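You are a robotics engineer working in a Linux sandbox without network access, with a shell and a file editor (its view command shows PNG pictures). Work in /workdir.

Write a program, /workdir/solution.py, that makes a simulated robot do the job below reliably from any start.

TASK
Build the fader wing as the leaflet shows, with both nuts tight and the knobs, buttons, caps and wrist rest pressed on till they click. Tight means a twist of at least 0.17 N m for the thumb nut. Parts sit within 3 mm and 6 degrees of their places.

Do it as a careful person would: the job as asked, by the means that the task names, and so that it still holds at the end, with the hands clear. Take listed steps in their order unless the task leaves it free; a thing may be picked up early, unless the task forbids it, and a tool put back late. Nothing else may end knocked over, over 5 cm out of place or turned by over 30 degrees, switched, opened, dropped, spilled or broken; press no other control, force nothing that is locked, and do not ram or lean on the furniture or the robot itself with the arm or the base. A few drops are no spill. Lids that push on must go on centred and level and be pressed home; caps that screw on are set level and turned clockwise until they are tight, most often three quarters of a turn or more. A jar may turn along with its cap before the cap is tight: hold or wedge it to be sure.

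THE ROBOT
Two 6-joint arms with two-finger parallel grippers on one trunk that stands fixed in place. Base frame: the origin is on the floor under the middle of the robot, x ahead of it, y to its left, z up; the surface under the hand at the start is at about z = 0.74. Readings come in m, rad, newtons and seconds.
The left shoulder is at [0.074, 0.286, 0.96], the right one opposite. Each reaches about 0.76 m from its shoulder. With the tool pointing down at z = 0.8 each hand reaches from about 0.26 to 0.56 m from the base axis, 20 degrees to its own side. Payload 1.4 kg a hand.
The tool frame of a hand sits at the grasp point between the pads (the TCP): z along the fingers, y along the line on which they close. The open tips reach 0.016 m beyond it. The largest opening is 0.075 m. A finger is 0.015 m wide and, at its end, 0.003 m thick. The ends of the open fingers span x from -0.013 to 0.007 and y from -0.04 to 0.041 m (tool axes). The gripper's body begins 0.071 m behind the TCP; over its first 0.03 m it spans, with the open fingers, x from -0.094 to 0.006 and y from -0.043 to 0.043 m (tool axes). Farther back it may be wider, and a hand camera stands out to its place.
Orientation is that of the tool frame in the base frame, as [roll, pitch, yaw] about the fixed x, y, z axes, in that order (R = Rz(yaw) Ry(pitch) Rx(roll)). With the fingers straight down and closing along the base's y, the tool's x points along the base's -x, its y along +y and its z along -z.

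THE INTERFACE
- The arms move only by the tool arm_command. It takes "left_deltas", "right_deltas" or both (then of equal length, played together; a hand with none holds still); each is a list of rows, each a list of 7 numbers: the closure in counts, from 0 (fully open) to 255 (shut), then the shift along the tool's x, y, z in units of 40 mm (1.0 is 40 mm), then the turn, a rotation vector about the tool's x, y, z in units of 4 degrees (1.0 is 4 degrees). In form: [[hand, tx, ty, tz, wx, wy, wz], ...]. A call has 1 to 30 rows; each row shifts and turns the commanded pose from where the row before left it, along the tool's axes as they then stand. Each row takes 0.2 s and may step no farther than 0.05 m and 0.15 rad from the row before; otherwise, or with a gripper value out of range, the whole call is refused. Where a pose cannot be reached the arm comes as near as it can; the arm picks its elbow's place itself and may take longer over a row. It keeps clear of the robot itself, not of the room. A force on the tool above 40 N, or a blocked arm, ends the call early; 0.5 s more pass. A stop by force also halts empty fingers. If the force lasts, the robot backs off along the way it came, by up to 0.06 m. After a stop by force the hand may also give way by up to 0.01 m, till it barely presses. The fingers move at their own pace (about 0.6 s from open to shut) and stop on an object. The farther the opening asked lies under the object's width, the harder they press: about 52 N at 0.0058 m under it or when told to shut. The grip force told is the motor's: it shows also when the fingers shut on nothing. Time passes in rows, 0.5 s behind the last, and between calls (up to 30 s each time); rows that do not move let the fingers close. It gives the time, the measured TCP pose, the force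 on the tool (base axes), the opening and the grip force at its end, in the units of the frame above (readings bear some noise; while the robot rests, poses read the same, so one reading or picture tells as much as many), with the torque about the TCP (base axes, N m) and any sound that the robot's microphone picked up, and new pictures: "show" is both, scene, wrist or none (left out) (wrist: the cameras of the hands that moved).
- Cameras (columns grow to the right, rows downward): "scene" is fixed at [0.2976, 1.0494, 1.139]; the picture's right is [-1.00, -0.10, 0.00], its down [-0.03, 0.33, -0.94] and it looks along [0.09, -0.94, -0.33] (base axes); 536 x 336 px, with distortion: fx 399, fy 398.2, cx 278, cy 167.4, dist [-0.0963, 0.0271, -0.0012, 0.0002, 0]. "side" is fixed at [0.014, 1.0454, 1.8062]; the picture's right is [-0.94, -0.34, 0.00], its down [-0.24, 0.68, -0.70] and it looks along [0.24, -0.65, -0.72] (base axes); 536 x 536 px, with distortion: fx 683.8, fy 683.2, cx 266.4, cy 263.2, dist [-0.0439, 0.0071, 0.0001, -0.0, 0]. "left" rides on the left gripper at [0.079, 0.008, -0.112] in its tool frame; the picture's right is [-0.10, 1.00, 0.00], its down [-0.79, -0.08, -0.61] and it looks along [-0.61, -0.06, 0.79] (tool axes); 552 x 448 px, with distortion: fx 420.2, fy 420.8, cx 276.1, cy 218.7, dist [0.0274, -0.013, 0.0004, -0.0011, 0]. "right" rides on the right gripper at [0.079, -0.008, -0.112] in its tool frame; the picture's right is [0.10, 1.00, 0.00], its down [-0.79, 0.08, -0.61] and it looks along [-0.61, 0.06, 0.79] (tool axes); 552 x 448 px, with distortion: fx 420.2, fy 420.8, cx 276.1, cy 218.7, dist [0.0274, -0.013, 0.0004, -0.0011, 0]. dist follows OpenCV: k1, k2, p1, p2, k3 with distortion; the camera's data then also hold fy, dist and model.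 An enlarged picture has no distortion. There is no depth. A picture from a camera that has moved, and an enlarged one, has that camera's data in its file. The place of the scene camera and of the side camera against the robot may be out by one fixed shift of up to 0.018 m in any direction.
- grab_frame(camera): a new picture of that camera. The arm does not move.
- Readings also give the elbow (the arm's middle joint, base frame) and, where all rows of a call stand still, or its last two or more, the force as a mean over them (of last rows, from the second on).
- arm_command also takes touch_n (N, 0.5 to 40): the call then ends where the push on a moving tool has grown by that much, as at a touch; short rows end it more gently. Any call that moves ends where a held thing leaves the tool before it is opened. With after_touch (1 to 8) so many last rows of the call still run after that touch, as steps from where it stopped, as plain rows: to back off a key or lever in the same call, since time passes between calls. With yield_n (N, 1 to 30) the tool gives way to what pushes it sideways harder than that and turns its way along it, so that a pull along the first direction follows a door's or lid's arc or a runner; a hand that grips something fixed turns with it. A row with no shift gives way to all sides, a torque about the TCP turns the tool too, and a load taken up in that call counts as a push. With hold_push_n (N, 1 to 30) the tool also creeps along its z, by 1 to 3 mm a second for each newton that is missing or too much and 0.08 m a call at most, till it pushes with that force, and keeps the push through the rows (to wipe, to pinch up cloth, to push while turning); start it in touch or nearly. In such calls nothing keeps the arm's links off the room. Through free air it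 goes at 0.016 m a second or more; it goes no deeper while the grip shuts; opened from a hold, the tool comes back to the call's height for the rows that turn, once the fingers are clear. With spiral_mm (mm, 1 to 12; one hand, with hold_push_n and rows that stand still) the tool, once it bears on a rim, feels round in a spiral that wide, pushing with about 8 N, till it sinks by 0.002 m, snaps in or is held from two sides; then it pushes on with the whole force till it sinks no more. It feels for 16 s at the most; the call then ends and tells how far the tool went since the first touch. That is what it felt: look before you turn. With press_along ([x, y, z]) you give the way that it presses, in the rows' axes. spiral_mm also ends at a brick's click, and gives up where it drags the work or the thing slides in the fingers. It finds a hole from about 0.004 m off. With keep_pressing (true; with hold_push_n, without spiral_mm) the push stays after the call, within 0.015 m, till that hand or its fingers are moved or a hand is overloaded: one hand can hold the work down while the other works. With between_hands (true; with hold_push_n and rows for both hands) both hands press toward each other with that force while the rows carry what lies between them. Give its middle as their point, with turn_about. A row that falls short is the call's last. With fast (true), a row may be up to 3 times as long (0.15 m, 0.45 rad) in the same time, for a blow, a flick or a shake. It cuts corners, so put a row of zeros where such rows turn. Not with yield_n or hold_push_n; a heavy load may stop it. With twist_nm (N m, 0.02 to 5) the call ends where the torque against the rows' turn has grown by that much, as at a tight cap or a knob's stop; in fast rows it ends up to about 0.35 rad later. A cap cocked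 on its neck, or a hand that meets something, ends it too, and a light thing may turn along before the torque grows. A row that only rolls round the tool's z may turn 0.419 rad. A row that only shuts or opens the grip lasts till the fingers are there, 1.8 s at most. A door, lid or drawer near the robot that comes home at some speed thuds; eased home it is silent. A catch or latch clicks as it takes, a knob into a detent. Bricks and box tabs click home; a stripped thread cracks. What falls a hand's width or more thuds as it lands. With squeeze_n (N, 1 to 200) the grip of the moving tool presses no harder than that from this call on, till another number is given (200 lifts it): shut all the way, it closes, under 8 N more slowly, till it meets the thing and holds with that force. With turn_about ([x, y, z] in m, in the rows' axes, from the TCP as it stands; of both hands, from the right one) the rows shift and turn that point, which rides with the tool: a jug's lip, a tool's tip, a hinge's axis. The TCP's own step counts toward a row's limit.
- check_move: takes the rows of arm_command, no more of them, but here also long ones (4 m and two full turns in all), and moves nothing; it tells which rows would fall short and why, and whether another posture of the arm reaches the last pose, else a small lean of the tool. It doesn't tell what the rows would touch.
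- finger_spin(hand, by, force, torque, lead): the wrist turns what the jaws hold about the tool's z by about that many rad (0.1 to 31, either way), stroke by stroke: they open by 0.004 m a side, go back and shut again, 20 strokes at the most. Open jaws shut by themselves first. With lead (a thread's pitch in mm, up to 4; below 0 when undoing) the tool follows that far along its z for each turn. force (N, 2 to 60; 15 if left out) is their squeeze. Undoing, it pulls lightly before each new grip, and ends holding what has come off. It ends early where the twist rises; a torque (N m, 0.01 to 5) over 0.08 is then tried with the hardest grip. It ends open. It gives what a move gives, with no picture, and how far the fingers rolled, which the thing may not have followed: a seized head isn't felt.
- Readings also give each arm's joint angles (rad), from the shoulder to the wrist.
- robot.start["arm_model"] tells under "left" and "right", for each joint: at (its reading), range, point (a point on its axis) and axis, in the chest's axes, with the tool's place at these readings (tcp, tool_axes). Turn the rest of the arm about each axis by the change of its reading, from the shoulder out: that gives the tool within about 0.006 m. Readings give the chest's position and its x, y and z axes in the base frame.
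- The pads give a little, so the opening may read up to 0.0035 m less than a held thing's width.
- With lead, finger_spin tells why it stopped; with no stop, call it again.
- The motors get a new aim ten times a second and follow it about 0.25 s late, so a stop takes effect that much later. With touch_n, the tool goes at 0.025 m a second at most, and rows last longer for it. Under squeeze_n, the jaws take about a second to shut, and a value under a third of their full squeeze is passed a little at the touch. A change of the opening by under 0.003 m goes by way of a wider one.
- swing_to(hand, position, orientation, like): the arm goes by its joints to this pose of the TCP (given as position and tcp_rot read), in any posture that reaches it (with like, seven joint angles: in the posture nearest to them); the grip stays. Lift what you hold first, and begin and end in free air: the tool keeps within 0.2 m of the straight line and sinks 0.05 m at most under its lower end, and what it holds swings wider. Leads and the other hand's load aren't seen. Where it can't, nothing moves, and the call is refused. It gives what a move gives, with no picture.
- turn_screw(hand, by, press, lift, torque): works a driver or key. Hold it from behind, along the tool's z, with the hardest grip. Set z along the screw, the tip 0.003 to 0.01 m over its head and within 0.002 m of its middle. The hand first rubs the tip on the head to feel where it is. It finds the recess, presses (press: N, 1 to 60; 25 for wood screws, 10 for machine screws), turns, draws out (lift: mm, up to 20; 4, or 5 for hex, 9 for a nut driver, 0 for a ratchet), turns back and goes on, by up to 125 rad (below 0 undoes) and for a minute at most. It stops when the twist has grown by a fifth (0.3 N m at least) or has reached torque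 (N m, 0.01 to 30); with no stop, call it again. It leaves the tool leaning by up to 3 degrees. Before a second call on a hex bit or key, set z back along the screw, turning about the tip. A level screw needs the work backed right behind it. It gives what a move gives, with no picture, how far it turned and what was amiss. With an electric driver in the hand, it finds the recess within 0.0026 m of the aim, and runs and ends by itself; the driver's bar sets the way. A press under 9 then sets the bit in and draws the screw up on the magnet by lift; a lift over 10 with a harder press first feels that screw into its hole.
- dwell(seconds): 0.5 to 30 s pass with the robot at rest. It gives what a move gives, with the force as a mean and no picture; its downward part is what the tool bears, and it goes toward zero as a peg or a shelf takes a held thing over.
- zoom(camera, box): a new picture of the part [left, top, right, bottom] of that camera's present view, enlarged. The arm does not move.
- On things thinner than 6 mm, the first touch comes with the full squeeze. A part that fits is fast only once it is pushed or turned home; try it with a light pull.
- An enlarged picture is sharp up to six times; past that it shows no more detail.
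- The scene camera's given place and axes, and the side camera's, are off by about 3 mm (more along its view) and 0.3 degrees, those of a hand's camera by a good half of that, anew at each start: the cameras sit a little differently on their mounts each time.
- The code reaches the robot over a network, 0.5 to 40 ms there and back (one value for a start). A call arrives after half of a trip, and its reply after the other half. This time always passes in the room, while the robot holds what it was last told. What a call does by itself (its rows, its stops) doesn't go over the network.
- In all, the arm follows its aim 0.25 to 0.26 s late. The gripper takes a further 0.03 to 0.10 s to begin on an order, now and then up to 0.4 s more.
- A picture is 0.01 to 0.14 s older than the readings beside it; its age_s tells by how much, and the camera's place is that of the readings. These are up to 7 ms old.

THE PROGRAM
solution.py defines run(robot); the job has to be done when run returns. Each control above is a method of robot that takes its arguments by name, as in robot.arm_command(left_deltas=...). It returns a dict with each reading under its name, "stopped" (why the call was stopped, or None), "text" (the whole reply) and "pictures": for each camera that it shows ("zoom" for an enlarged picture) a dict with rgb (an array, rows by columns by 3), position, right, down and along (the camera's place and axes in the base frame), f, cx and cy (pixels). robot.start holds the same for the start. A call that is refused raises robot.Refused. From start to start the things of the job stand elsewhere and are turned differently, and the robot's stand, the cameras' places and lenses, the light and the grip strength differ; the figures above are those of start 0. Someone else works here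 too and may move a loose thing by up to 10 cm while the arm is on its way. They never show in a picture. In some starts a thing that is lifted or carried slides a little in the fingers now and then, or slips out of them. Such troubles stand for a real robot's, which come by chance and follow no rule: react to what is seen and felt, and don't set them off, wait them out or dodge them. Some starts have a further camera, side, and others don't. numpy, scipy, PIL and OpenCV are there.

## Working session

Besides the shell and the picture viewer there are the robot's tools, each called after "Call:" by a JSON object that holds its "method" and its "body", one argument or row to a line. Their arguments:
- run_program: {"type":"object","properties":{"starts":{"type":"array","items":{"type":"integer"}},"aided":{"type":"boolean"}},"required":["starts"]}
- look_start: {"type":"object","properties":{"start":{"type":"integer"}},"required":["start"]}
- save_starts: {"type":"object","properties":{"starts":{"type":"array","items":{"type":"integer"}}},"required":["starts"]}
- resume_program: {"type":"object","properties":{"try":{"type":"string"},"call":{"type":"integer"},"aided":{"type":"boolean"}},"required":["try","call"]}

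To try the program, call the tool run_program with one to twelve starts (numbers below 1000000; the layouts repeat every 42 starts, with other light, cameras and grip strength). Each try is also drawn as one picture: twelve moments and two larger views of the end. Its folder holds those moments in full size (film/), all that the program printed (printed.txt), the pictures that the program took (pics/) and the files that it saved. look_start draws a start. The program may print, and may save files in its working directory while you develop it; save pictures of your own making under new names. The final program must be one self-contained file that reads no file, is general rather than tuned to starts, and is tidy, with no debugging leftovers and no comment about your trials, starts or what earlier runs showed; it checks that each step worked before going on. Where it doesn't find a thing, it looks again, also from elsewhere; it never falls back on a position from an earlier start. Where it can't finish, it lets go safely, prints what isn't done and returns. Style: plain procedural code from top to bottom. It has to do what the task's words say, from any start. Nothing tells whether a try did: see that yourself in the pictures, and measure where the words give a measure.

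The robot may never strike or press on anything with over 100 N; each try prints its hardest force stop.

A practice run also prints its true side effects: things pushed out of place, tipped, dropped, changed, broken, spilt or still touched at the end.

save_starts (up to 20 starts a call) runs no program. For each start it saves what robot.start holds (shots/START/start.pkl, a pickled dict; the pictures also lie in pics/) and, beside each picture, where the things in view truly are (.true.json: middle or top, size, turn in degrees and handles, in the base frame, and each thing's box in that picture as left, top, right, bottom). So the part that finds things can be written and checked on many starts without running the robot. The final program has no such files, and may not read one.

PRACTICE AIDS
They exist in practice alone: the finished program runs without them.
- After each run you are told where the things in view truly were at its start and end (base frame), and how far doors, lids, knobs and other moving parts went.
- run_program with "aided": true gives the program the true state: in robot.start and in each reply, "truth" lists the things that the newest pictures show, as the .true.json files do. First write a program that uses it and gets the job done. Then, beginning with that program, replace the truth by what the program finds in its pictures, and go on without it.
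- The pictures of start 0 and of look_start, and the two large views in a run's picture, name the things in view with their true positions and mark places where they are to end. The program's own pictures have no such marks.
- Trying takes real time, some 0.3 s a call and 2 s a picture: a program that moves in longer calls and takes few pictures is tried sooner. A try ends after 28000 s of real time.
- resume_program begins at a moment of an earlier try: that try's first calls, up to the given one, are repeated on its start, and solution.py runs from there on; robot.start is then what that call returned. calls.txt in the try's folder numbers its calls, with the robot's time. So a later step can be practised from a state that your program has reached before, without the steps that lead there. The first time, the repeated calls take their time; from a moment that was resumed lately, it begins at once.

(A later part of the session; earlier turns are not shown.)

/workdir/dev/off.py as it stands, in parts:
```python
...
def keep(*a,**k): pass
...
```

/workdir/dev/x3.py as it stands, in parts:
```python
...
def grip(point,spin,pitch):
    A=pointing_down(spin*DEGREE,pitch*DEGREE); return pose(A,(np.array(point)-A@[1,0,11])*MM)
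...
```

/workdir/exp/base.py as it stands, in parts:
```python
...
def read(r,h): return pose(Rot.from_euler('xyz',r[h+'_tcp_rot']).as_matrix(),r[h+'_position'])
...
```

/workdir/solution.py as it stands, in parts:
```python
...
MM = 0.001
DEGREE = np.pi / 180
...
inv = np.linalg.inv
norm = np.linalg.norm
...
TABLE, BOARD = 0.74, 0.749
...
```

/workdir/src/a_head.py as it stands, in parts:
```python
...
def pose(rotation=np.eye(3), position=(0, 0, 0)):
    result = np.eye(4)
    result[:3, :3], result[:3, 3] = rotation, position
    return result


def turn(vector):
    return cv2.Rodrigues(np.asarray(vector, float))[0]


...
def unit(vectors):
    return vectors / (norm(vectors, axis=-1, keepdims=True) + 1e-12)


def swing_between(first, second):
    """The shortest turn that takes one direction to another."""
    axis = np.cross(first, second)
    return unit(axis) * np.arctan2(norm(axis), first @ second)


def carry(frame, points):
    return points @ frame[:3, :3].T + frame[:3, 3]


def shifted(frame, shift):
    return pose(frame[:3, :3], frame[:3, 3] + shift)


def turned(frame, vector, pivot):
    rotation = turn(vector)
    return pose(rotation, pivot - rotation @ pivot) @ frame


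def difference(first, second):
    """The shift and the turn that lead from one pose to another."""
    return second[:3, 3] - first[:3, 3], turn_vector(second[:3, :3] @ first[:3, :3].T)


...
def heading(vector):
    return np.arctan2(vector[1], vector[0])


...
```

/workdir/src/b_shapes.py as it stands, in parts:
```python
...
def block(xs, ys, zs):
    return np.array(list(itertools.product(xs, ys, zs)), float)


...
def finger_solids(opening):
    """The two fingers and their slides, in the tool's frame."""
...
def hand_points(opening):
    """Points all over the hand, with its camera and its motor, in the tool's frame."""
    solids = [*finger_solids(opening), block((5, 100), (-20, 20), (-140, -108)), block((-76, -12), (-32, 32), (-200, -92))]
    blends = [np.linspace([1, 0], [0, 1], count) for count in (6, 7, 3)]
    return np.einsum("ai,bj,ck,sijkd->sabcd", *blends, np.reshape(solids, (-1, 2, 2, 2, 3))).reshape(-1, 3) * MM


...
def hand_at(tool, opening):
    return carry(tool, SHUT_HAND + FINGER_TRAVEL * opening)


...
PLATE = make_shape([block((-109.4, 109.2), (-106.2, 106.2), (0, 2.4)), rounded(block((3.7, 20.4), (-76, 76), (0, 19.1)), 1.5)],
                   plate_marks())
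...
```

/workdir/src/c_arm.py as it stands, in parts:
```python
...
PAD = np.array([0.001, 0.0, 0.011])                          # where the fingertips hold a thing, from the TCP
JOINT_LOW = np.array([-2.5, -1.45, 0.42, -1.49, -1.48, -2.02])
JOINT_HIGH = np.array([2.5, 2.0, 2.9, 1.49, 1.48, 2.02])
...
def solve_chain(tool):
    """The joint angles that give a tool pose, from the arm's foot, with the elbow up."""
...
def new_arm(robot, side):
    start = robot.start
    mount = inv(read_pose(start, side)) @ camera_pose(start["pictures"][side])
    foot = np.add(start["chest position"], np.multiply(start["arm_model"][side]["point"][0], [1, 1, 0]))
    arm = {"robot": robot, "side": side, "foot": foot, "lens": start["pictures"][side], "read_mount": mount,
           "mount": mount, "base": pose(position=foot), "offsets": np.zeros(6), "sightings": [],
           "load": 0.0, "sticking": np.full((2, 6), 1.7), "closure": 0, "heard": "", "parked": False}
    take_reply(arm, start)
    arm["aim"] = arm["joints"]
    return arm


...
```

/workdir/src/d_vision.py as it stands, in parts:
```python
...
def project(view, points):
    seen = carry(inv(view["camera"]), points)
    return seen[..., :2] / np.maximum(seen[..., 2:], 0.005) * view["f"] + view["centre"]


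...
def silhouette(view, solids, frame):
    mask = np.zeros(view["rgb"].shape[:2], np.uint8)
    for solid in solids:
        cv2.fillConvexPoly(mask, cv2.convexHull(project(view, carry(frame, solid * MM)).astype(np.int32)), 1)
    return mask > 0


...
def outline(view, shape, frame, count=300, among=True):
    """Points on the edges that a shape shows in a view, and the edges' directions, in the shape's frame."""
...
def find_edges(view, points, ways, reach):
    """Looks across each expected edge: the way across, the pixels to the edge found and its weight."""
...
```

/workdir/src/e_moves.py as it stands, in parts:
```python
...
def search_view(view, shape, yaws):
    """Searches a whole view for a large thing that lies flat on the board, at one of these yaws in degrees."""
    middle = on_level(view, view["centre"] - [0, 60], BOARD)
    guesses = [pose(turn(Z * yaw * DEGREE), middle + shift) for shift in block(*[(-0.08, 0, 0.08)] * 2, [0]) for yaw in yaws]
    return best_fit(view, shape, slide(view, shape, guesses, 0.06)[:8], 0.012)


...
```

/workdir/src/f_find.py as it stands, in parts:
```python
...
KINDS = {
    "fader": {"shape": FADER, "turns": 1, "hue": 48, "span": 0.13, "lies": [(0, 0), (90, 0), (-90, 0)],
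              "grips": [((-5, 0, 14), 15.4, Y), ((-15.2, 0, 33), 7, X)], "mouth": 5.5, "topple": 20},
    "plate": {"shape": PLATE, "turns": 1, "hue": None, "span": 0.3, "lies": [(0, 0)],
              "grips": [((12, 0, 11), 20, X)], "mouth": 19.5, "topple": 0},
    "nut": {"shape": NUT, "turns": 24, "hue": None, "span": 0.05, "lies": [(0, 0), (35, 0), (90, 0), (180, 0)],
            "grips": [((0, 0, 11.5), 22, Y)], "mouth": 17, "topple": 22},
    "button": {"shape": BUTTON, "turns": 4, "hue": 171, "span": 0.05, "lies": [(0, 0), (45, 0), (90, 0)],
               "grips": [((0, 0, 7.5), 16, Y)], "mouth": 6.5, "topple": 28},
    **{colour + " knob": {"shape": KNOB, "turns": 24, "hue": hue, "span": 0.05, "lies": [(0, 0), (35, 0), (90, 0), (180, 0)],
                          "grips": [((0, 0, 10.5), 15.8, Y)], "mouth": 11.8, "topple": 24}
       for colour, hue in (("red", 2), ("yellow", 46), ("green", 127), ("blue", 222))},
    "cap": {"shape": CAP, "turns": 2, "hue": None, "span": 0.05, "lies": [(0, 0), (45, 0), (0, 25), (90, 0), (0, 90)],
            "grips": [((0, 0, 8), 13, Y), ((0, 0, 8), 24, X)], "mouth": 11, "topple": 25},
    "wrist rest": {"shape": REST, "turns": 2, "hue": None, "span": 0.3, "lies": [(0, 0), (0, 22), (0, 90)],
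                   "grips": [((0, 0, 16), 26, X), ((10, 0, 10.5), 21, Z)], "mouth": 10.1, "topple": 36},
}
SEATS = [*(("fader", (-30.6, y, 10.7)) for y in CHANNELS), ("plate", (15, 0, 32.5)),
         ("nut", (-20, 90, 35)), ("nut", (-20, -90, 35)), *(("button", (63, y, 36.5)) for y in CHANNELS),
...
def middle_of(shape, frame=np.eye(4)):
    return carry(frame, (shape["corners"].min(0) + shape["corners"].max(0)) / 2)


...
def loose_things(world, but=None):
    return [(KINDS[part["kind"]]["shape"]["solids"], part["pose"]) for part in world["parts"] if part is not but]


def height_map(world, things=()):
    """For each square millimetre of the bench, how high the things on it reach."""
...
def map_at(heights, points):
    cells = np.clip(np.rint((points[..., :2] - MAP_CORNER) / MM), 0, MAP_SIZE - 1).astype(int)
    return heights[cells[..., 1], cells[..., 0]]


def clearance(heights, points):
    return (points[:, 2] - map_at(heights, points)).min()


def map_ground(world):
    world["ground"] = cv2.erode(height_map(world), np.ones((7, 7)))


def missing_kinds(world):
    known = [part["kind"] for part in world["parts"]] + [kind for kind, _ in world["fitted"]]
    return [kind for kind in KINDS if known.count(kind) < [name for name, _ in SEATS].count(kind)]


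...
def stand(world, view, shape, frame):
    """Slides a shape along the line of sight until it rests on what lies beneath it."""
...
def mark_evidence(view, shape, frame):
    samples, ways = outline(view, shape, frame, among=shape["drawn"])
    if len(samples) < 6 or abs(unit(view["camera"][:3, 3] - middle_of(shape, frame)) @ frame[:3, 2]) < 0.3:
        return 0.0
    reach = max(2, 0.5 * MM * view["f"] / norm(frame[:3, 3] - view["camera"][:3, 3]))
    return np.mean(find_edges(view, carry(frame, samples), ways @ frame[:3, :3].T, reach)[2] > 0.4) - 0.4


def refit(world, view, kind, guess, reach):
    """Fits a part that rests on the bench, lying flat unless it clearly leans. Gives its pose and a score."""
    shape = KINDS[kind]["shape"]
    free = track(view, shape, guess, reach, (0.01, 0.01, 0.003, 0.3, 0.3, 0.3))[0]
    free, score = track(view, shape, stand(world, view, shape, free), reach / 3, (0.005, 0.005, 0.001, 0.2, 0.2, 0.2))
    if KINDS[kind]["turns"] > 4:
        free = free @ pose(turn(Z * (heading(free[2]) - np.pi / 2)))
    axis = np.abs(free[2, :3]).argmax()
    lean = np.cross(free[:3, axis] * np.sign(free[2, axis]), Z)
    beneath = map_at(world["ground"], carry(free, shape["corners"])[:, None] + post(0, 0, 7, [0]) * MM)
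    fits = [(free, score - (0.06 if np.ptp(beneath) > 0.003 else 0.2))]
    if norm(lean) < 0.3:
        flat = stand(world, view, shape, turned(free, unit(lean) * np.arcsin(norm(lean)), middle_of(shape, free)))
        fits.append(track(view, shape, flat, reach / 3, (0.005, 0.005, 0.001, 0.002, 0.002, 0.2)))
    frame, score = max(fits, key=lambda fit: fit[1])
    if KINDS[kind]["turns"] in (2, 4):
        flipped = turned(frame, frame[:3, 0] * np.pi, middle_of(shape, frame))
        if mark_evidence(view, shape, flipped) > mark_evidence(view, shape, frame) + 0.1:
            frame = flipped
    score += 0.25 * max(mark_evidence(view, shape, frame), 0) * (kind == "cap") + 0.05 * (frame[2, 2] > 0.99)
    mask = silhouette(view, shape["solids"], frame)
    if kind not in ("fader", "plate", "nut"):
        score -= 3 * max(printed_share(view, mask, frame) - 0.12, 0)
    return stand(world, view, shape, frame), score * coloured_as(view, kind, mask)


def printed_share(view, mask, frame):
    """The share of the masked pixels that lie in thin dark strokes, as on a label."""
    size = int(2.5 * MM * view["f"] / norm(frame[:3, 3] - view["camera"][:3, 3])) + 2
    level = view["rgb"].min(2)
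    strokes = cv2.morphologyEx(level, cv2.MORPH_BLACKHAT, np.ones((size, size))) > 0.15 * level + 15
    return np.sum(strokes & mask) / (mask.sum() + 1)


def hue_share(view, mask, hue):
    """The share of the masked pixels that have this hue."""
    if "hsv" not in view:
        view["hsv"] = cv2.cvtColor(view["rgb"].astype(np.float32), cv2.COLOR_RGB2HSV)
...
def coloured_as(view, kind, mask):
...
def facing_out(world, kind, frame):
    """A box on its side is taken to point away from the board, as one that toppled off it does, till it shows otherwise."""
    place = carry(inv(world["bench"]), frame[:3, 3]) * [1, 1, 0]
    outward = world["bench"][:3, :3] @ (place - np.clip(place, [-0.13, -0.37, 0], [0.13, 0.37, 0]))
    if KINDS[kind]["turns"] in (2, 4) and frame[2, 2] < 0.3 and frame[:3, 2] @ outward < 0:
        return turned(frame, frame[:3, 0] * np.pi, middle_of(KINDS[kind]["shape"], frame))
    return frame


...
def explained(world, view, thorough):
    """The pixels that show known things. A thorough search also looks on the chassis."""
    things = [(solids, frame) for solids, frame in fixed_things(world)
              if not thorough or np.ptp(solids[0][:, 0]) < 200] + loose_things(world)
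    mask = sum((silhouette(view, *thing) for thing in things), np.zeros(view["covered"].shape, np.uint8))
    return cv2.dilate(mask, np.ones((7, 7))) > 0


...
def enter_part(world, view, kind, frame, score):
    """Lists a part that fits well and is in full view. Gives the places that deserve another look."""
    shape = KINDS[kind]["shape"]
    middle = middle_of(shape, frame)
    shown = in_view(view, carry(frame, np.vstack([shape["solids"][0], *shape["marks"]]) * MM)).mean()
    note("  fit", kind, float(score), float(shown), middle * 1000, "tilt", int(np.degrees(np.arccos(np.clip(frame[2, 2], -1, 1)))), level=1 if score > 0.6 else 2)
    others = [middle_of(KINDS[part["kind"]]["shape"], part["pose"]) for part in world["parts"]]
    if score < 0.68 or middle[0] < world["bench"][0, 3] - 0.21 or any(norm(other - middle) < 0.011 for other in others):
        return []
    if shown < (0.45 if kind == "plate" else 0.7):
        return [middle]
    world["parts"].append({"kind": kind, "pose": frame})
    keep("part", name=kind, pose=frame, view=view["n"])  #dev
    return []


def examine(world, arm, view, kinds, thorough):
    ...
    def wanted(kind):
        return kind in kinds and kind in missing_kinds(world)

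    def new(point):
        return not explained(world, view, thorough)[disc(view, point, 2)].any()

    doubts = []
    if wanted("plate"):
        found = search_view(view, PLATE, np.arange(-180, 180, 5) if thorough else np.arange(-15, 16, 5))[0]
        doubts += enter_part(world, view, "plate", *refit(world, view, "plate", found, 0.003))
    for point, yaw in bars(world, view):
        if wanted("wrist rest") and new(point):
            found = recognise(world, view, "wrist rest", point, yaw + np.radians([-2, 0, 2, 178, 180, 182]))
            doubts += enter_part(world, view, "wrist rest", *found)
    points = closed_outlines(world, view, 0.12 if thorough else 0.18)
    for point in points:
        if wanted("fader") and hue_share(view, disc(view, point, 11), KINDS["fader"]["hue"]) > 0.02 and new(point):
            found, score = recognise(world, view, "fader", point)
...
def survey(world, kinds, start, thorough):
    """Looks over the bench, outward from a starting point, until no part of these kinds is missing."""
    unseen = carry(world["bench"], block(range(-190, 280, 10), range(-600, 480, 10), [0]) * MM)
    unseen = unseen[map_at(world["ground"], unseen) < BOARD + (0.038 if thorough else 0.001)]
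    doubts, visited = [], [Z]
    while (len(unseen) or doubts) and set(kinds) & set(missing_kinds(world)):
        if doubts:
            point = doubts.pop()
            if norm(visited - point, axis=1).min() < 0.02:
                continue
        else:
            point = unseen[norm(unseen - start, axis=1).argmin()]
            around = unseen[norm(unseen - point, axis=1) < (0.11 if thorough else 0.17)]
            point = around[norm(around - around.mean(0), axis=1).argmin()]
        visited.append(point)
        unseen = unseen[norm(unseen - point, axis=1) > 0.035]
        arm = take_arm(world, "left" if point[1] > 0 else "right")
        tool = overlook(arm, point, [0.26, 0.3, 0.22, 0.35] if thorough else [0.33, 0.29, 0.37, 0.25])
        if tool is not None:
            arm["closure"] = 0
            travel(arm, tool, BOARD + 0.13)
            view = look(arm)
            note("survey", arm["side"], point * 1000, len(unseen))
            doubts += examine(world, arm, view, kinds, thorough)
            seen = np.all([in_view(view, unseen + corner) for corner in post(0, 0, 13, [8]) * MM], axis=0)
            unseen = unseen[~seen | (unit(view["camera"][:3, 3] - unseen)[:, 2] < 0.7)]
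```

View /workdir/view/a.png

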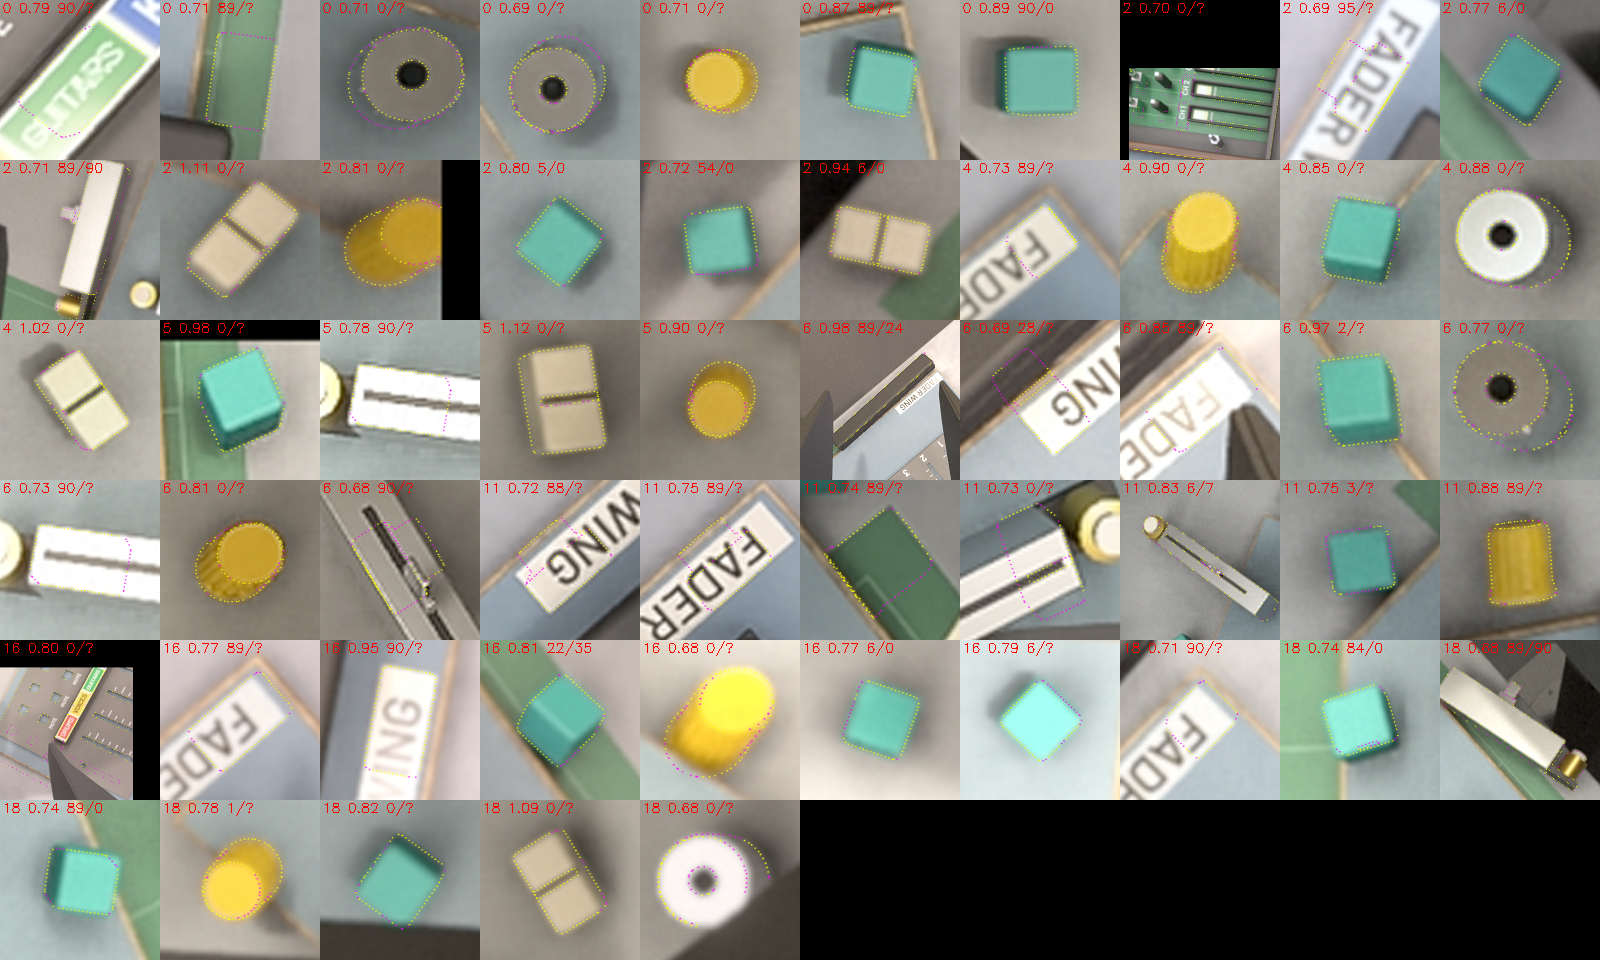

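```bash
cd /workdir && python - <<'E'
s=open('src/f_find.py').read()
a=s.index('    frame, score = max(fits, key=lambda fit: fit[1])\n    if KINDS'); b=s.index('def printed_share')
s=s[:a]+'''    frame, score = max(fits, key=lambda fit: fit[1])
    mask = silhouette(view, shape["solids"], frame)
    if kind in BOXES:
        flipped = turned(frame, frame[:3, 0] * np.pi, middle_of(shape, frame))
        if mark_evidence(view, shape, flipped) > mark_evidence(view, shape, frame) + 0.1:
            frame = flipped
        marked = max(mark_evidence(view, shape, frame), 0)
        score += 0.25 * marked * (kind == "cap") - 0.3 * max(0.8 - weakest_side(view, shape, frame), 0)
        score -= 3 * max(printed_share(view, mask, frame) - 0.03 - 0.2 * marked, 0)
    return stand(world, view, shape, frame), (score + 0.05 * (frame[2, 2] > 0.99)) * coloured_as(view, kind, mask)


def weakest_side(view, shape, frame):
    """The least share of a box's outline that is found along any one of its sides."""
    samples, ways = outline(view, shape, frame, 1000, ~shape["drawn"])
    if len(samples) < 12:
        return 0.0
    found = find_edges(view, carry(frame, samples), ways @ frame[:3, :3].T, 2)[2] > 0
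    sides = np.c_[samples < shape["corners"].min(0) + 2 * MM, samples > shape["corners"].max(0) - 2 * MM].T
    return min([1, *(found[side].mean() for side in sides if side.sum() > 7)])


'''+s[b:]
s=s.replace('''    return np.sum(strokes & mask) / (mask.sum() + 1)''','''    return np.sum(strokes & cv2.erode(np.uint8(mask), np.ones((size, size)))) / (mask.sum() + 1)''')
s=s.replace('''    level = view["rgb"].min(2)''','''    level = cv2.GaussianBlur(view["rgb"][..., 2], (0, 0), 1)''')
s=s.replace('if KINDS[kind]["turns"] in (2, 4) and','if kind in BOXES and')
s=s.replace('''SEATS = [''','''BOXES = ("button", "cap", "wrist rest")
SEATS = [''',1)
s=s.replace('''def missing_kinds(world):
    known = [part["kind"] for part in world["parts"]] + [kind for kind, _ in world["fitted"]]
    return [kind for kind in KINDS if known.count(kind) < [name for name, _ in SEATS].count(kind)]
''','''def parts_of(world, kind):
    return [part for part in world["parts"] if part["kind"] == kind]


def still_needed(world, kind):
    return sum(name == kind for name, _ in SEATS[len(world["fitted"]):])


def sought(world, kind):
    """Whether a part of this kind is missing from the list, or is on it with doubts."""
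    return sum(part["score"] > KINDS[kind]["sure"] for part in parts_of(world, kind)) < still_needed(world, kind)
''')
for k,v in(('"mouth": 5.5',.72),('"mouth": 19.5',.8),('"mouth": 17',.7),('"mouth": 6.5',.7),('"mouth": 11.8',.7),('"mouth": 11,',.88),('"mouth": 10.1',.85)):
    assert k in s; s=s.replace(k,'"sure": %s, %s'%(v,k),1)
s=s.replace('return kind in kinds and kind in missing_kinds(world)','return kind in kinds and sought(world, kind)')
s=s.replace('set(kinds) & set(missing_kinds(world))','any(sought(world, kind) for kind in kinds)')
s=s.replace('''    if score < 0.68 or''','''    if score < 0.58 or''')
s=s.replace('''    if shown < (0.45 if kind == "plate" else 0.7):
        return [middle]
    world["parts"].append({"kind": kind, "pose": frame})
    keep("part", name=kind, pose=frame, view=view["n"])  #dev
''','''    if shown < (0.5 if norm(project(view, middle) - view["centre"] + [0, 70]) < 50 else 0.85):
        return [middle] * bool(score > KINDS[kind]["sure"] - 0.1)
    world["parts"].append({"kind": kind, "pose": frame, "score": score})
    keep("part", name=kind, pose=frame, view=view["n"], score=score)  #dev
    if len(parts_of(world, kind)) > still_needed(world, kind):
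        strike_off(world, min(parts_of(world, kind), key=lambda part: part["score"]))
''')
s=s.replace('''def still_needed(''','''def strike_off(world, part):
    world["parts"] = [other for other in world["parts"] if other is not part]


def still_needed(''')
s=s.replace('''        found = search_view(view, PLATE, np.arange(-180, 180, 5) if thorough else np.arange(-15, 16, 5))[0]
''','''        beside = {**view, "covered": view["covered"] | explained(world, view, thorough)}
        found = search_view(beside, PLATE, np.arange(-180, 180, 5) if thorough else np.arange(-15, 16, 5))[0]
''')
open('src/f_find.py','w').write(s)
E
cat > src/g_grasp.py <<'E'
# ---------------------------------------------------------------- choosing how to take a part and where to set it

def obstacle_map(world, but=None):
    return cv2.dilate(height_map(world, loose_things(world, but)), np.ones((3, 3)))


@functools.cache
def grasps_for(kind):
    """The ways to hold a part: tool poses in its frame, the width between the pads and a cost."""
    turns, grasps = KINDS[kind]["turns"], []
    for number, (point, width, closing) in enumerate(KINDS[kind]["grips"]):
        choices = itertools.product(range(turns if turns < 4 else turns // 2), (1, -1), np.arange(0, 360, 7.5), (0, 2, 4))
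        for step, side, angle, back in choices:
            ahead = turn(closing * angle * DEGREE) @ np.roll(closing, 1)
            axes = np.c_[np.cross(side * closing, ahead), side * closing, ahead]
            tool = pose(turn(Z * 2 * np.pi * step / turns)) @ pose(axes, (point - back * ahead) * MM - axes @ PAD)
            grasps.append({"tool": tool, "width": width * MM, "cost": 0.04 * back ** 2 + 0.4 * number + 2 * (width < 10)})
    return grasps


def way_up(tool):
    """The direction nearest to straight up in which open fingers slide off what lies between them."""
    return unit(Z - tool[2, 1] * tool[:3, 1])


def effort(arm, obstacles, tool, width, gaps):
    """How awkward a pose is for the hand, infinite if it can't be taken, and the best of the gaps beside the part."""
    joints = solve_chain(inv(arm["base"]) @ tool) - arm["offsets"]
    margin = min((joints - JOINT_LOW).min(), (JOINT_HIGH - joints).min())
    if margin < 0.07 or tool[2, 2] > -0.4:
        return np.inf, 0
    cost = 1.5 * max(1.25 - joints[2], 0) + 3 * max(0.25 - margin, 0) + 2 * (1 + tool[2, 2]) + 0.05 * joints[5] ** 2
    room, choices = clearance(obstacles, hand_at(tool, width)), [(np.inf, 0)]
    for gap in gaps:
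        if room > 0.8 * MM:
            room = min(room, clearance(obstacles, hand_at(tool, width + 2 * gap * MM)))
        if room > 0.8 * MM:
            choices.append((cost + 0.3 * max(2.5 - room / MM, 0) + 4 / gap - 4 / gaps[-1], gap * MM))
    return min(choices)


def best_goal(arm, obstacles, grasp, goals):
    """Of the poses in which a held part might be set down, each with its cost, the easiest: cost, gap and pose."""
    best = np.inf, 0, None
    for goal, extra, steepest in goals:
        tool = goal @ grasp["tool"]
        if extra < best[0] and -tool[2, 2] > np.cos(steepest * DEGREE):
            cost, gap = effort(arm, obstacles, tool, grasp["width"], (2.5, 4.5))
            if cost + extra < best[0]:
                best = cost + extra, gap, goal
    return best


def plan_move(world, arm, part, make_goals):
    """The easiest way for an arm to take a part so that it can set it down at one of the goals."""
    obstacles, takes = obstacle_map(world, part), []
    for grasp in grasps_for(part["kind"]):
        square = part["pose"] @ grasp["tool"]
        for skew in (0, 0.28, -0.28) if square[2, 2] < -0.5 else ():
            tool = turned(square, skew * unit(np.cross(square[:3, 1], Z)), carry(square, PAD))
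            cost, gap = effort(arm, obstacles, tool, grasp["width"] * (1 + abs(skew) / 2), (2, 3.5, 6, 9))
            if cost < np.inf:
                tried = sum(norm(np.r_[difference(tool, other)] / np.repeat([0.02, 0.25], 3)) < 1 for other in arm["shunned"])
                cost += grasp["cost"] + 5 * abs(skew) + 2 * abs(square[2, 1]) + 1.5 * tried
                takes.append({"cost": cost, "tool": tool, "grasp": grasp, "opening": grasp["width"] * (1 + abs(skew) / 2) + 2 * gap})
    best = {"cost": np.inf}
    goals = make_goals(world, arm, part, obstacles) if takes else []
    for take in sorted(takes, key=lambda take: take["cost"])[:400]:
        if take["cost"] + min((extra for _, extra, _ in goals), default=0) + 0.15 < best["cost"]:
            cost = take["cost"] + best_goal(arm, obstacles, take["grasp"], goals)[0]
            if cost < best["cost"]:
                best = {**take, "cost": cost, "arm": arm, "part": part, "make_goals": make_goals}
    return best


def seat_goals(world, arm, part, obstacles):
    """The poses in which a part fits the next seat, each with a cost and the steepest lean of the tool."""
    kind, place = SEATS[len(world["fitted"])]
    turns, raised = KINDS[kind]["turns"], np.add(place, Z * KINDS[kind].get("short", 0)) * MM
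    return [(world["chassis"] @ pose(turn(Z * 2 * np.pi * k / turns), raised), 0, KINDS[kind].get("lean", 32))
            for k in range(turns)]


def board_goals(world, arm, part, obstacles):
    """Free places on the board where a part can be set down, upright or at least nearer to it."""
    kind, frame = KINDS[part["kind"]], part["pose"]
    points = np.vstack([kind["shape"]["corners"][::3], kind["shape"]["ends"].mean(1)[::5]]) - middle_of(kind["shape"])
    free = cv2.distanceTransform(np.uint8(np.abs(obstacles - BOARD) < 0.001), cv2.DIST_L2, 3) * MM
    spots = carry(world["bench"], block(range(-140, 141, 20), range(-380, 381, 20), [0]) * MM)
    spots = spots[map_at(free, spots) > 0.02]
    far = sum(np.abs(norm(spots[:, :2] - foot[:2], axis=1) - 0.36) for foot in (arm["foot"], *[world["left"]["foot"]] * 2))
    righting = swing_between(frame[:3, 2], Z)
    if frame[2, 2] < -0.6:
        righting = swing_between(frame[:3, int(part["kind"] != "wrist rest")], Z)
    turns = [(righting - unit(righting) * share * kind["topple"] * DEGREE, 0.9 * share)
             for share in ((0, 0.5, 1) if norm(righting) > 0.7 else (0,))] + [(0 * Z, 4)] * bool(norm(righting) > 0.7)
    goals = []
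    for (vector, extra), yaw in itertools.product(turns, np.radians(np.arange(0, 360, 20))):
        rotation = turn(Z * yaw) @ turn(vector) @ frame[:3, :3]
        spread = points @ rotation.T
        room = map_at(free, spots[:, None] + spread).min(1)
        askew = abs(np.angle(np.exp(1j * kind["turns"] * heading(world["chassis"][:3, :3].T @ rotation[:, 0])))) / kind["turns"]
        for plenty in (0.025, 0.06):
            costs = 2 * far + 30 * np.maximum(plenty - room, 0)
            if room[costs.argmin()] > 0.008:
                position = spots[costs.argmin()] - Z * spread[:, 2].min() - rotation @ middle_of(kind["shape"])
                goals.append((pose(rotation, position), extra + 2 * far[costs.argmin()] + 0.5 * askew * (kind["span"] > 0.1), 64))
    return sorted(goals, key=lambda goal: goal[1])


def choose_move(world, kind):
    """The next move toward fitting a part: straight to its seat, else to a better place, else clearing its neighbours."""
    parts, arms = parts_of(world, kind), (world["left"], world["right"])
    moves = [plan_move(world, world["left"], part, seat_goals) for part in parts]
    if min(move["cost"] for move in moves) > 2.2:
        moves += [plan_move(world, arm, part, board_goals) for part in parts for arm in arms]
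    if min(move["cost"] for move in moves) == np.inf:
        near = [other for other in world["parts"] if other["kind"] not in (kind, "plate")
                and any(norm(other["pose"][:3, 3] - part["pose"][:3, 3]) < 0.08 for part in parts)]
        moves += [plan_move(world, arm, other, board_goals) for other in near for arm in arms]
    return min(moves, key=lambda move: move["cost"] + 1.5 * (move.get("make_goals") is board_goals))


E
sed -i 's/"parked": False}/"parked": False, "shunned": []}/' src/c_arm.py
python - <<'E'
s=open('/workdir/src/f_find.py').read()
s=s.replace('"mouth": 19.5, "topple": 0}','"mouth": 19.5, "topple": 0, "lean": 9}').replace('"mouth": 17, "topple": 22}','"mouth": 17, "topple": 22, "lean": 5}').replace('"mouth": 10.1, "topple": 36}','"mouth": 10.1, "topple": 36, "lean": 9, "short": 5}')
open('/workdir/src/f_find.py','w').write(s)
E
cat > dev/t_plan.py <<'E'
exec(open('/workdir/dev/off.py').read())
N={'motor fader':'fader','fader cap':'cap','mute button':'button','wrist rest':'wrist rest','face plate':'plate'}
class Rb: pass
def load(k):
    rb=Rb(); rb.start=pickle.load(open('shots/%d/start.pkl'%k,'rb')); T={}
    for f in glob.glob('shots/%d/pics/*.true.json'%k):
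        J=json.load(open(f))
        for t in (J if isinstance(J,list) else J['things']): T[tuple(t['centre'])]=t
    c=[t for t in T.values() if 'chassis' in t['name']][0]['centre']; C=pose(position=[c[0],c[1],.749])
    world=dict(chassis=C,bench=C,parts=[],fitted=[],left=new_arm(rb,'left'),right=new_arm(rb,'right')); map_ground(world)
    for t in T.values():
        kind='nut' if 'nut' in t['name'] else N.get(t['name'],t['name'])
        if kind not in KINDS: continue
        sh=KINDS[kind]['shape']; R=turn(Z*(t['yaw']+90)*DEGREE); p=(np.array(t['centre'])-C[:3,3])*[1,1,0]
        if t['tilt']>2:
            out=unit(p-np.clip(p,[-.13,-.37,0],[.13,.37,0])+1e-6*X)
            ax=[R@X,-R@X,R@Y,-R@Y]
            if kind=='wrist rest' or kind=='fader' and t['tilt']<20: ax=ax[:2]
            elif kind=='fader' or kind=='cap' and t['tilt']>30: ax=ax[2:]
            d=max(ax,key=lambda a:a@out); R=turn(np.cross(Z,d)*t['tilt']*DEGREE)@R
        P=pose(R,np.array(t['centre'])-R@middle_of(sh)); P[2,3]+=t['foot_top_z'][0]-carry(P,sh['corners'])[:,2].min()
        world['parts'].append(dict(kind=kind,pose=P,score=1))
    return world
for k in map(int,sys.argv[1:]):
    world=load(k); out=[]; t0=time.time()
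    for kind,place in SEATS:
        s=''
        for n in range(5):
            if not parts_of(world,kind): break
            m=choose_move(world,kind)
            if m['cost']==np.inf:
                p=parts_of(world,kind)[0]; s+='STUCK%s/%d'%((p['pose'][:2,3]*1000).astype(int),np.degrees(np.arccos(p['pose'][2,2]))); strike_off(world,p); break
            p=m['part']; tilt=np.degrees(np.arccos(min(p['pose'][2,2],1)))
            if m['make_goals'] is seat_goals: s+='%.1f'%m['cost']+('/%d'%tilt if tilt>2 else ''); strike_off(world,p); break
            ob=obstacle_map(world,p); g=best_goal(m['arm'],ob,m['grasp'],board_goals(world,m['arm'],p,ob))[2]
            s+='%s%s%.1f%s>'%('' if p['kind']==kind else '!',m['arm']['side'][0].upper(),m['cost'],'/%d' %tilt if tilt>2 else '')
            if g[2,2]>.75: g=pose(turn(swing_between(g[:3,2],Z))@g[:3,:3],[*g[:2,3],BOARD])
            p['pose']=g
        if s: out.append(kind[0]+':'+s)
        world['fitted'].append((kind,pose(position=np.array(place)*MM)))
    print(k,'%.0fs'%(time.time()-t0),' '.join(out),flush=True)
E
(python dev/t_plan.py 0 2 4 6 8 10 12 14 16 18 > /tmp/o1.txt 2>&1 & python dev/t_plan.py 1 3 5 7 9 11 13 15 17 19 > /tmp/o2.txt 2>&1; wait); cat /tmp/o1.txt /tmp/o2.txt
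```

```text
0 7s f:0.5 f:R0.6>0.0 f:R0.7>0.0 f:R1.8>0.0 p:0.2 b:0.8 b:R0.0>0.0 b:R0.7>0.0 r:0.6 g:0.5 b:0.3 c:0.7 c:0.9 c:R0.1>0.1 w:0.2
2 6s f:0.5 f:1.5 f:R0.3/5>0.0 f:R7.8/90>L5.1/90>0.0 p:0.2 b:0.6 b:0.8 b:R1.9>0.0 r:1.3 g:0.3 b:0.3 c:0.4 c:R0.0>0.0 c:R0.1>0.1 w:0.2
4 7s f:0.8 f:1.2 f:R0.7>0.0 f:R0.9>0.0 p:0.2 b:1.1 b:1.6 b:R2.4>0.2 r:0.3 g:L4.6/90>L1.6/90>0.3 b:0.3 c:0.8 c:1.2 c:R0.7>0.0 w:0.3
6 5s f:0.4 f:0.5 f:1.4 f:R1.2/8>0.0 p:0.6 b:0.4 b:L5.2/89>L1.7/89>0.1 b:STUCK[688 -14]/0 r:1.3 g:0.1 b:0.3 c:1.2 c:1.4/25 c:1.5 w:1.2/24
8 8s f:0.7 f:1.5 f:R0.3>0.0 f:R0.6>0.0 p:0.2 b:0.8 b:2.3 b:!R0.1>!R0.2>STUCK[ 224 -193]/89 r:R0.3>0.0 g:0.2 b:0.1 c:0.0 c:0.1 c:1.3 w:0.2
10 7s f:0.5 f:0.7 f:1.5 f:R0.5>0.0 p:0.2 b:2.0 b:R0.0>0.0 b:R1.7/90>0.0 r:!L0.7>STUCK[221  39]/90 g:0.1 b:0.6 c:0.1 c:0.8 c:R0.1>0.1 w:0.2
12 10s f:0.8 f:1.3 f:R0.3>0.1 f:R0.4/6>0.0 p:0.2 b:1.0 b:R0.2>0.0 b:R0.4>0.1 r:0.2 g:0.3 b:R0.2>0.2 c:R0.2>0.1 c:R1.4/30>0.0 c:L5.5/90>L2.6/90>0.0 w:0.2
14 10s f:0.8 f:1.2 f:R0.6>0.0 f:R0.7>0.0 p:0.2 b:0.1 b:R0.2>0.1 b:R2.1>0.2 r:0.1 g:R0.2>0.3 b:R0.5>0.3 c:0.5 c:R0.2>0.1 c:STUCK[605 -80]/26 w:L2.8/89>0.3
16 9s f:1.3 f:R0.8>0.1 f:R1.0/7>0.1 f:R3.0>0.1 p:0.2 b:0.2 b:R0.3>0.3 b:R1.3/35>0.3 r:0.3 g:0.6 b:R0.3>0.4 c:1.0 c:R0.3>0.1 c:R0.5>0.1 w:0.3
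18 9s f:1.5 f:R0.3>0.0 f:R0.4/5>0.0 f:R9.3/90>L4.9/90>0.0 p:0.2 b:0.5 b:0.6 b:1.0 r:R4.5/89>R1.6/89>0.0 g:1.0 b:R0.1>0.1 c:0.2 c:0.9 c:R0.1>0.1 w:0.2
1 10s f:0.8 f:1.2 f:R0.7>0.0 f:R1.8>0.0 p:0.2 b:1.2 b:R0.2>0.1 b:R4.4/35>0.2 r:R0.3>0.1 g:R0.3>0.3 b:R1.1>0.3 c:1.2 c:1.7 c:STUCK[ 265 -128]/90 w:0.3
3 6s f:0.5 f:0.8 f:R0.7>0.0 f:R1.0>0.0 p:0.3 b:0.1 b:0.5 b:L1.0/35>0.1 r:0.4 g:0.2 b:0.7 c:0.0 c:0.2 c:R6.4/89>L2.7/89>0.0 w:0.3
5 9s f:0.3 f:0.4 f:0.5 f:R0.5>0.0 p:0.6 b:0.1 b:0.2 b:R0.7>0.1 r:R1.0>0.2 g:R0.2>0.1 b:R2.4/90>0.1 c:1.3 c:1.6 c:STUCK[612  20]/0 w:0.3
7 5s f:0.4 f:0.5 f:0.9 f:2.0 p:0.6 b:0.2 b:R0.2>0.1 b:3.8/35 r:0.4 g:R0.3>0.1 b:0.5 c:0.1 c:1.3 c:STUCK[620  57]/89 w:0.3
9 6s f:0.5 f:0.8 f:1.4 f:R0.6>0.0 p:0.3 b:0.6 b:0.8 b:0.9 r:R0.2>0.2 g:0.2 b:0.6 c:1.3 c:R0.2>0.0 c:STUCK[640   5]/0 w:0.3
11 12s f:0.8 f:1.2 f:R0.7>0.0 f:R1.4/7>0.0 p:0.2 b:R0.2>0.1 b:R0.4>0.1 b:R6.4/90>L1.8/90>0.2 r:R1.6/89>0.1 g:R0.2>0.3 b:R3.4/90>0.3 c:1.4 c:R0.3>0.2 c:L6.1/90>L2.6/90>0.0 w:0.3
13 4s f:0.4 f:0.5 f:1.8 f:R0.9>0.0 p:0.6 b:0.3 b:1.0 b:R0.3>0.1 r:1.2 g:0.3 b:1.3 c:0.5 c:1.4 c:STUCK[675  20]/0 w:0.3
15 4s f:0.3 f:0.5 f:1.5 f:R0.4/4>0.0 p:0.2 b:0.7 b:1.3 b:R0.0>0.0 r:1.3 g:0.8 b:0.1 c:0.4 c:0.8 c:1.8 w:0.2
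17 4s f:0.3 f:0.5 f:0.8 f:R0.3>0.0 p:0.2 b:0.3 b:1.1 b:R1.6>0.0 r:0.2 g:0.2 b:0.3 c:1.4 c:2.0 c:STUCK[224  42]/32 w:0.8/14
19 7s f:0.8 f:R0.8>0.1 f:R1.3>0.0 f:!R0.2>!R0.3>R5.2/90>1.2 p:0.2 b:0.1 b:0.1 b:L7.2/90>L1.8/90>0.2 r:0.3 g:0.5 b:0.3 c:0.1 c:0.2 c:R2.9>0.0 w:0.3
```

```bash
cd /workdir && python - <<'E'
s=open('src/b_shapes.py').read()
s=s.replace('''    solids = [*finger_solids(opening), block((5, 100), (-20, 20), (-140, -108)), block((-76, -12), (-32, 32), (-200, -92))]''','''    camera = np.vstack([block([x], (-19, 19), [z]) for x, z in ((5, -108), (5, -150), (89, -108), (103, -127))])
    solids = [*finger_solids(opening), camera, block((-76, -12), (-32, 32), (-200, -92))]''')
open('src/b_shapes.py','w').write(s)
s=open('src/f_find.py').read()
s=s.replace('[((0, 0, 11.5), 22, Y)]','[((0, 0, 11.5), 22, Y), ((0, 0, 8.5), 17, Z)]').replace('[((0, 0, 7.5), 16, Y)]','[((0, 0, 7.5), 16, Y), ((0, 0, 6.5), 13, Z)]').replace('[((0, 0, 10.5), 15.8, Y)]','[((0, 0, 10.5), 15.8, Y), ((0, 0, 9.5), 19, Z)]').replace('((0, 0, 8), 24, X)]','((0, 0, 8), 24, X), ((0, 0, 7), 14, Z)]')
s=s.replace('((10, 0, 10.5), 21, Z)','((7, 0, 10.5), 21, Z)')
open('src/f_find.py','w').write(s)
s=open('src/g_grasp.py').read()
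s=s.replace('''        choices = itertools.product(range(turns if turns < 4 else turns // 2), (1, -1), np.arange(0, 360, 7.5), (0, 2, 4))
        for step, side, angle, back in choices:''','''        steps = range(turns if point[0] else 1 if closing[2] else turns // 2)
        backs = (0, 3, 5, 7) if closing[2] else (0, 2, 4)
        for step, side, angle, back in itertools.product(steps, (1, -1), np.arange(56) * 360 / 56, backs):''')
s=s.replace('0.04 * back ** 2 + 0.4 * number','0.04 * back * min(back, 4) + 0.4 * number')
a=s.index('def plan_move('); b=s.index('def seat_goals(')
s=s[:a]+'''def ways_to_take(arm, obstacles, part, skews):
    """The poses from which an arm can grip a part. A skew rolls, turns and shifts the hand off the square grip."""
    takes = []
    for grasp in grasps_for(part["kind"]):
        square = part["pose"] @ grasp["tool"]
        if square[2, 2] > -0.5 or abs(square[2, 1]) > 0.65:
            continue
        along = unit(np.cross(square[:3, 1], Z))
        corners = carry(part["pose"], KINDS[part["kind"]]["shape"]["corners"])
        for roll, yaw, shift in skews:
            tool = shifted(turned(square, roll * along + yaw * Z, carry(square, PAD)), shift * MM * along)
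            width = grasp["width"] + 0.015 * (abs(roll) + abs(yaw))
            if KINDS[part["kind"]]["span"] < 0.1:
                width = np.ptp(corners @ tool[:3, 1])
            cost, gap = effort(arm, obstacles, tool, width, (2, 3.5, 6, 9))
            if cost < np.inf:
                tried = sum(norm(np.r_[difference(tool, other)] / np.repeat([0.02, 0.2], 3)) < 1 for other in arm["shunned"])
                cost += grasp["cost"] + 5 * abs(roll) + 3.5 * abs(yaw) + 0.2 * abs(shift) + 2 * abs(square[2, 1]) + 1.5 * tried
                takes.append({"cost": cost, "tool": tool, "grasp": grasp, "opening": width + 2 * gap})
    return sorted(takes, key=lambda take: take["cost"])[:400]


def plan_move(world, arm, part, make_goals, skews=((0, 0, 0),)):
    """The easiest way for an arm to take a part so that it can set it down at one of the goals."""
    obstacles = obstacle_map(world, part)
    takes = ways_to_take(arm, obstacles, part, skews)
    goals = make_goals(world, arm, part, obstacles) if takes else []
    best = {"cost": np.inf}
    for take in takes:
        if goals and take["cost"] + goals[0][1] + 0.15 < best["cost"]:
            cost = take["cost"] + best_goal(arm, obstacles, take["grasp"], goals)[0]
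            if cost < best["cost"]:
                best = {**take, "cost": cost, "arm": arm, "part": part, "make_goals": make_goals}
    return best


'''+s[b:]
s=s.replace('''    if min(move["cost"] for move in moves) == np.inf:''','''    if min(move["cost"] for move in moves) > 4:
        skews = [(0.28, 0, 0), (-0.28, 0, 0), (0, 0.7, 0), (0, -0.7, 0), *itertools.product([0], (0, 0.35, -0.35), (0, 2.5, -2.5))]
        moves += [plan_move(world, arm, part, board_goals, skews) for part in parts for arm in arms]
    if min(move["cost"] for move in moves) == np.inf:''')
open('src/g_grasp.py','w').write(s)
E
(python dev/t_plan.py 2 6 8 10 14 18 > /tmp/o1.txt 2>&1 & python dev/t_plan.py 1 5 7 9 13 17 19 > /tmp/o2.txt 2>&1; wait); cat /tmp/o1.txt /tmp/o2.txt
```

```text
2 7s f:0.5 f:2.2 f:R0.3/5>0.0 f:R7.8/90>R5.0/90>0.0 p:0.2 b:0.7 b:1.3 b:R1.8>0.0 r:R0.1>0.0 g:0.2 b:0.3 c:0.4 c:R0.0>0.0 c:R0.1>0.1 w:0.2
6 6s f:0.4 f:0.6 f:2.1 f:R1.2/8>0.0 p:0.7 b:0.3 b:R3.3>0.1 b:L5.2/89>L1.7/89>0.1 r:L1.1>0.2 g:0.2 b:0.4 c:1.0/25 c:1.2 c:2.2 w:1.2/24
8 12s f:0.8 f:2.2 f:R0.3>0.0 f:R0.6>0.0 p:0.2 b:0.4 b:L1.9>0.0 b:R5.7/89>L2.9/89>0.0 r:R0.1>0.0 g:0.1 b:1.2 c:0.0 c:0.8 c:1.8 w:0.2
10 8s f:0.5 f:0.8 f:2.2 f:R0.6>0.0 p:0.2 b:1.9 b:R0.0>0.0 b:R1.7/90>0.0 r:L5.5/90>L1.9/90>0.0 g:0.2 b:0.7 c:0.8 c:0.8 c:R0.1>0.1 w:0.2
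14 6s f:0.9 f:1.4 f:R0.5>0.0 f:R0.6>0.0 p:0.2 b:0.1 b:R0.2>0.1 b:R2.1>0.2 r:0.2 g:R0.2>0.2 b:R0.4>0.3 c:0.5 c:R0.2>0.2 c:R3.8/26>0.1 w:L2.9/89>0.3
18 10s f:2.1 f:R0.2>0.0 f:R0.4/5>0.0 f:R7.5/90>L4.7/90>0.0 p:0.2 b:0.4 b:0.7 b:1.0 r:R4.4/89>L1.6/89>0.0 g:1.3 b:R0.1>0.1 c:0.2 c:0.8 c:R0.1>0.1 w:0.2
1 10s f:0.9 f:1.4 f:R0.6>0.0 f:R1.8>0.0 p:0.2 b:1.2 b:R0.2>0.1 b:R2.8/35>0.2 r:R0.3>0.2 g:R0.3>0.2 b:R1.1>0.3 c:1.2 c:R0.3>0.1 c:R4.7/90>0.0 w:0.3
5 6s f:0.2 f:0.4 f:0.6 f:R0.5>0.0 p:0.7 b:0.1 b:0.2 b:R0.6>0.1 r:R1.0>0.2 g:R0.2>0.2 b:R2.3/90>0.2 c:1.3 c:1.6 c:R3.5>0.0 w:0.3
7 6s f:0.4 f:0.6 f:0.9 f:R0.7>0.0 p:0.7 b:0.2 b:R0.2>0.1 b:L3.7/35>0.1 r:0.4 g:R0.3>0.2 b:0.5 c:0.1 c:1.5 c:L7.6/89>L2.4/89>0.0 w:0.3
9 3s f:0.6 f:0.8 f:2.0 f:R0.6>0.0 p:0.3 b:0.7 b:0.8 b:0.9 r:R0.2>0.2 g:0.3 b:0.6 c:1.4 c:R0.2>0.0 c:R4.6>0.0 w:0.3
13 4s f:0.4 f:0.6 f:R0.6>0.0 f:R0.9>0.0 p:0.7 b:0.3 b:1.0 b:R0.3>0.1 r:R0.2>0.2 g:0.2 b:1.1 c:0.2 c:2.2 c:R5.6>0.1 w:0.3
17 3s f:0.2 f:0.5 f:0.9 f:R0.3>0.0 p:0.2 b:0.6 b:1.1 b:R1.6>0.0 r:0.2 g:0.2 b:0.3 c:1.5 c:R0.1>0.1 c:STUCK[224  42]/32 w:0.8/14
19 8s f:0.8 f:R0.7>0.1 f:R1.3>0.0 f:R9.4/90>R5.1/90>0.8 p:0.2 b:0.1 b:R0.2>0.1 b:R7.1/90>L1.8/90>0.2 r:0.3 g:0.4 b:0.3 c:0.1 c:0.8 c:R2.9>0.0 w:0.3
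```

```bash
cd /workdir && sed -i 's/\[((-5, 0, 14), 15.4, Y), ((-15.2, 0, 33), 7, X)\]/[((-5, 0, 14), 15.4, Y), ((-15.2, 0, 33), 7, X), ((5, 0, 10.7), 21.5, Z)]/' src/f_find.py && cat > /tmp/b.py <<'E'
import sys; sys.argv=['x']
exec(open('/workdir/dev/t_plan.py').read())
world=load(17)
for p in world['parts']: print(p['kind'],(p['pose'][:3,3]*1000).astype(int),end='; ')
p=[p for p in parts_of(world,'cap') if p['pose'][2,2]<.99][0]; np.set_printoptions(precision=2); print(p['pose'],world['chassis'][:3,3])
for f in glob.glob('shots/17/pics/*scene.true.json'):
    J=json.load(open(f)); print([t for t in (J if isinstance(J,list) else J['things']) if t['tilt']==32])
ob=obstacle_map(world,p)
for s in('left','right'):
    T=ways_to_take(world[s],ob,p,list(itertools.product((0,.28,-.28),(0,.35,-.35,.7,-.7),(0,2.5,-2.5))))
    print(len(T),[round(t['cost'],1) for t in T[:5]]); 
    if T: print(T[0]['tool'],np.r_[difference(p['pose']@T[0]['grasp']['tool'],T[0]['tool'])])
E
python /tmp/b.py
```

```text
plate [424 500 749]; fader [475  55 749]; fader [475   0 749]; fader [475 -55 749]; fader [ 432 -231  740]; wrist rest [223 505 742]; cap [224  42 742]; button [212  -3 740]; green knob [216 -43 740]; cap [ 434 -132  749]; button [544 204 749]; red knob [201 240 740]; cap [ 279 -224  740]; button [605 -78 740]; blue knob [ 295 -159  749]; [[ 0.95 -0.26 -0.16  0.22]
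 [ 0.31  0.81  0.5   0.04]
 [ 0.   -0.53  0.85  0.74]
 [ 0.    0.    0.    1.  ]] [0.39 0.23 0.75]
[{'name': 'fader cap', 'centre': [0.223, 0.046, 0.753], 'size': [0.013, 0.024, 0.014], 'yaw': -72.0, 'tilt': 32, 'foot_top_z': [0.74, 0.766], 'box': [262, 159, 271, 167]}]
12 [np.float64(3.8), np.float64(4.5), np.float64(5.0), np.float64(5.0), np.float64(5.2)]
[[-0.38  0.91  0.15  0.22]
 [ 0.87  0.3   0.4   0.04]
 [ 0.32  0.28 -0.91  0.76]
 [ 0.    0.    0.    1.  ]] [-0.   -0.   -0.    0.09 -0.27  0.  ]
11 [np.float64(4.7), np.float64(5.1), np.float64(5.3), np.float64(5.5), np.float64(5.6)]
[[-0.66  0.75  0.03  0.22]
 [ 0.7   0.6   0.38  0.04]
 [ 0.27  0.27 -0.92  0.76]
 [ 0.    0.    0.    1.  ]] [-0.   -0.   -0.    0.09 -0.27  0.35]
```

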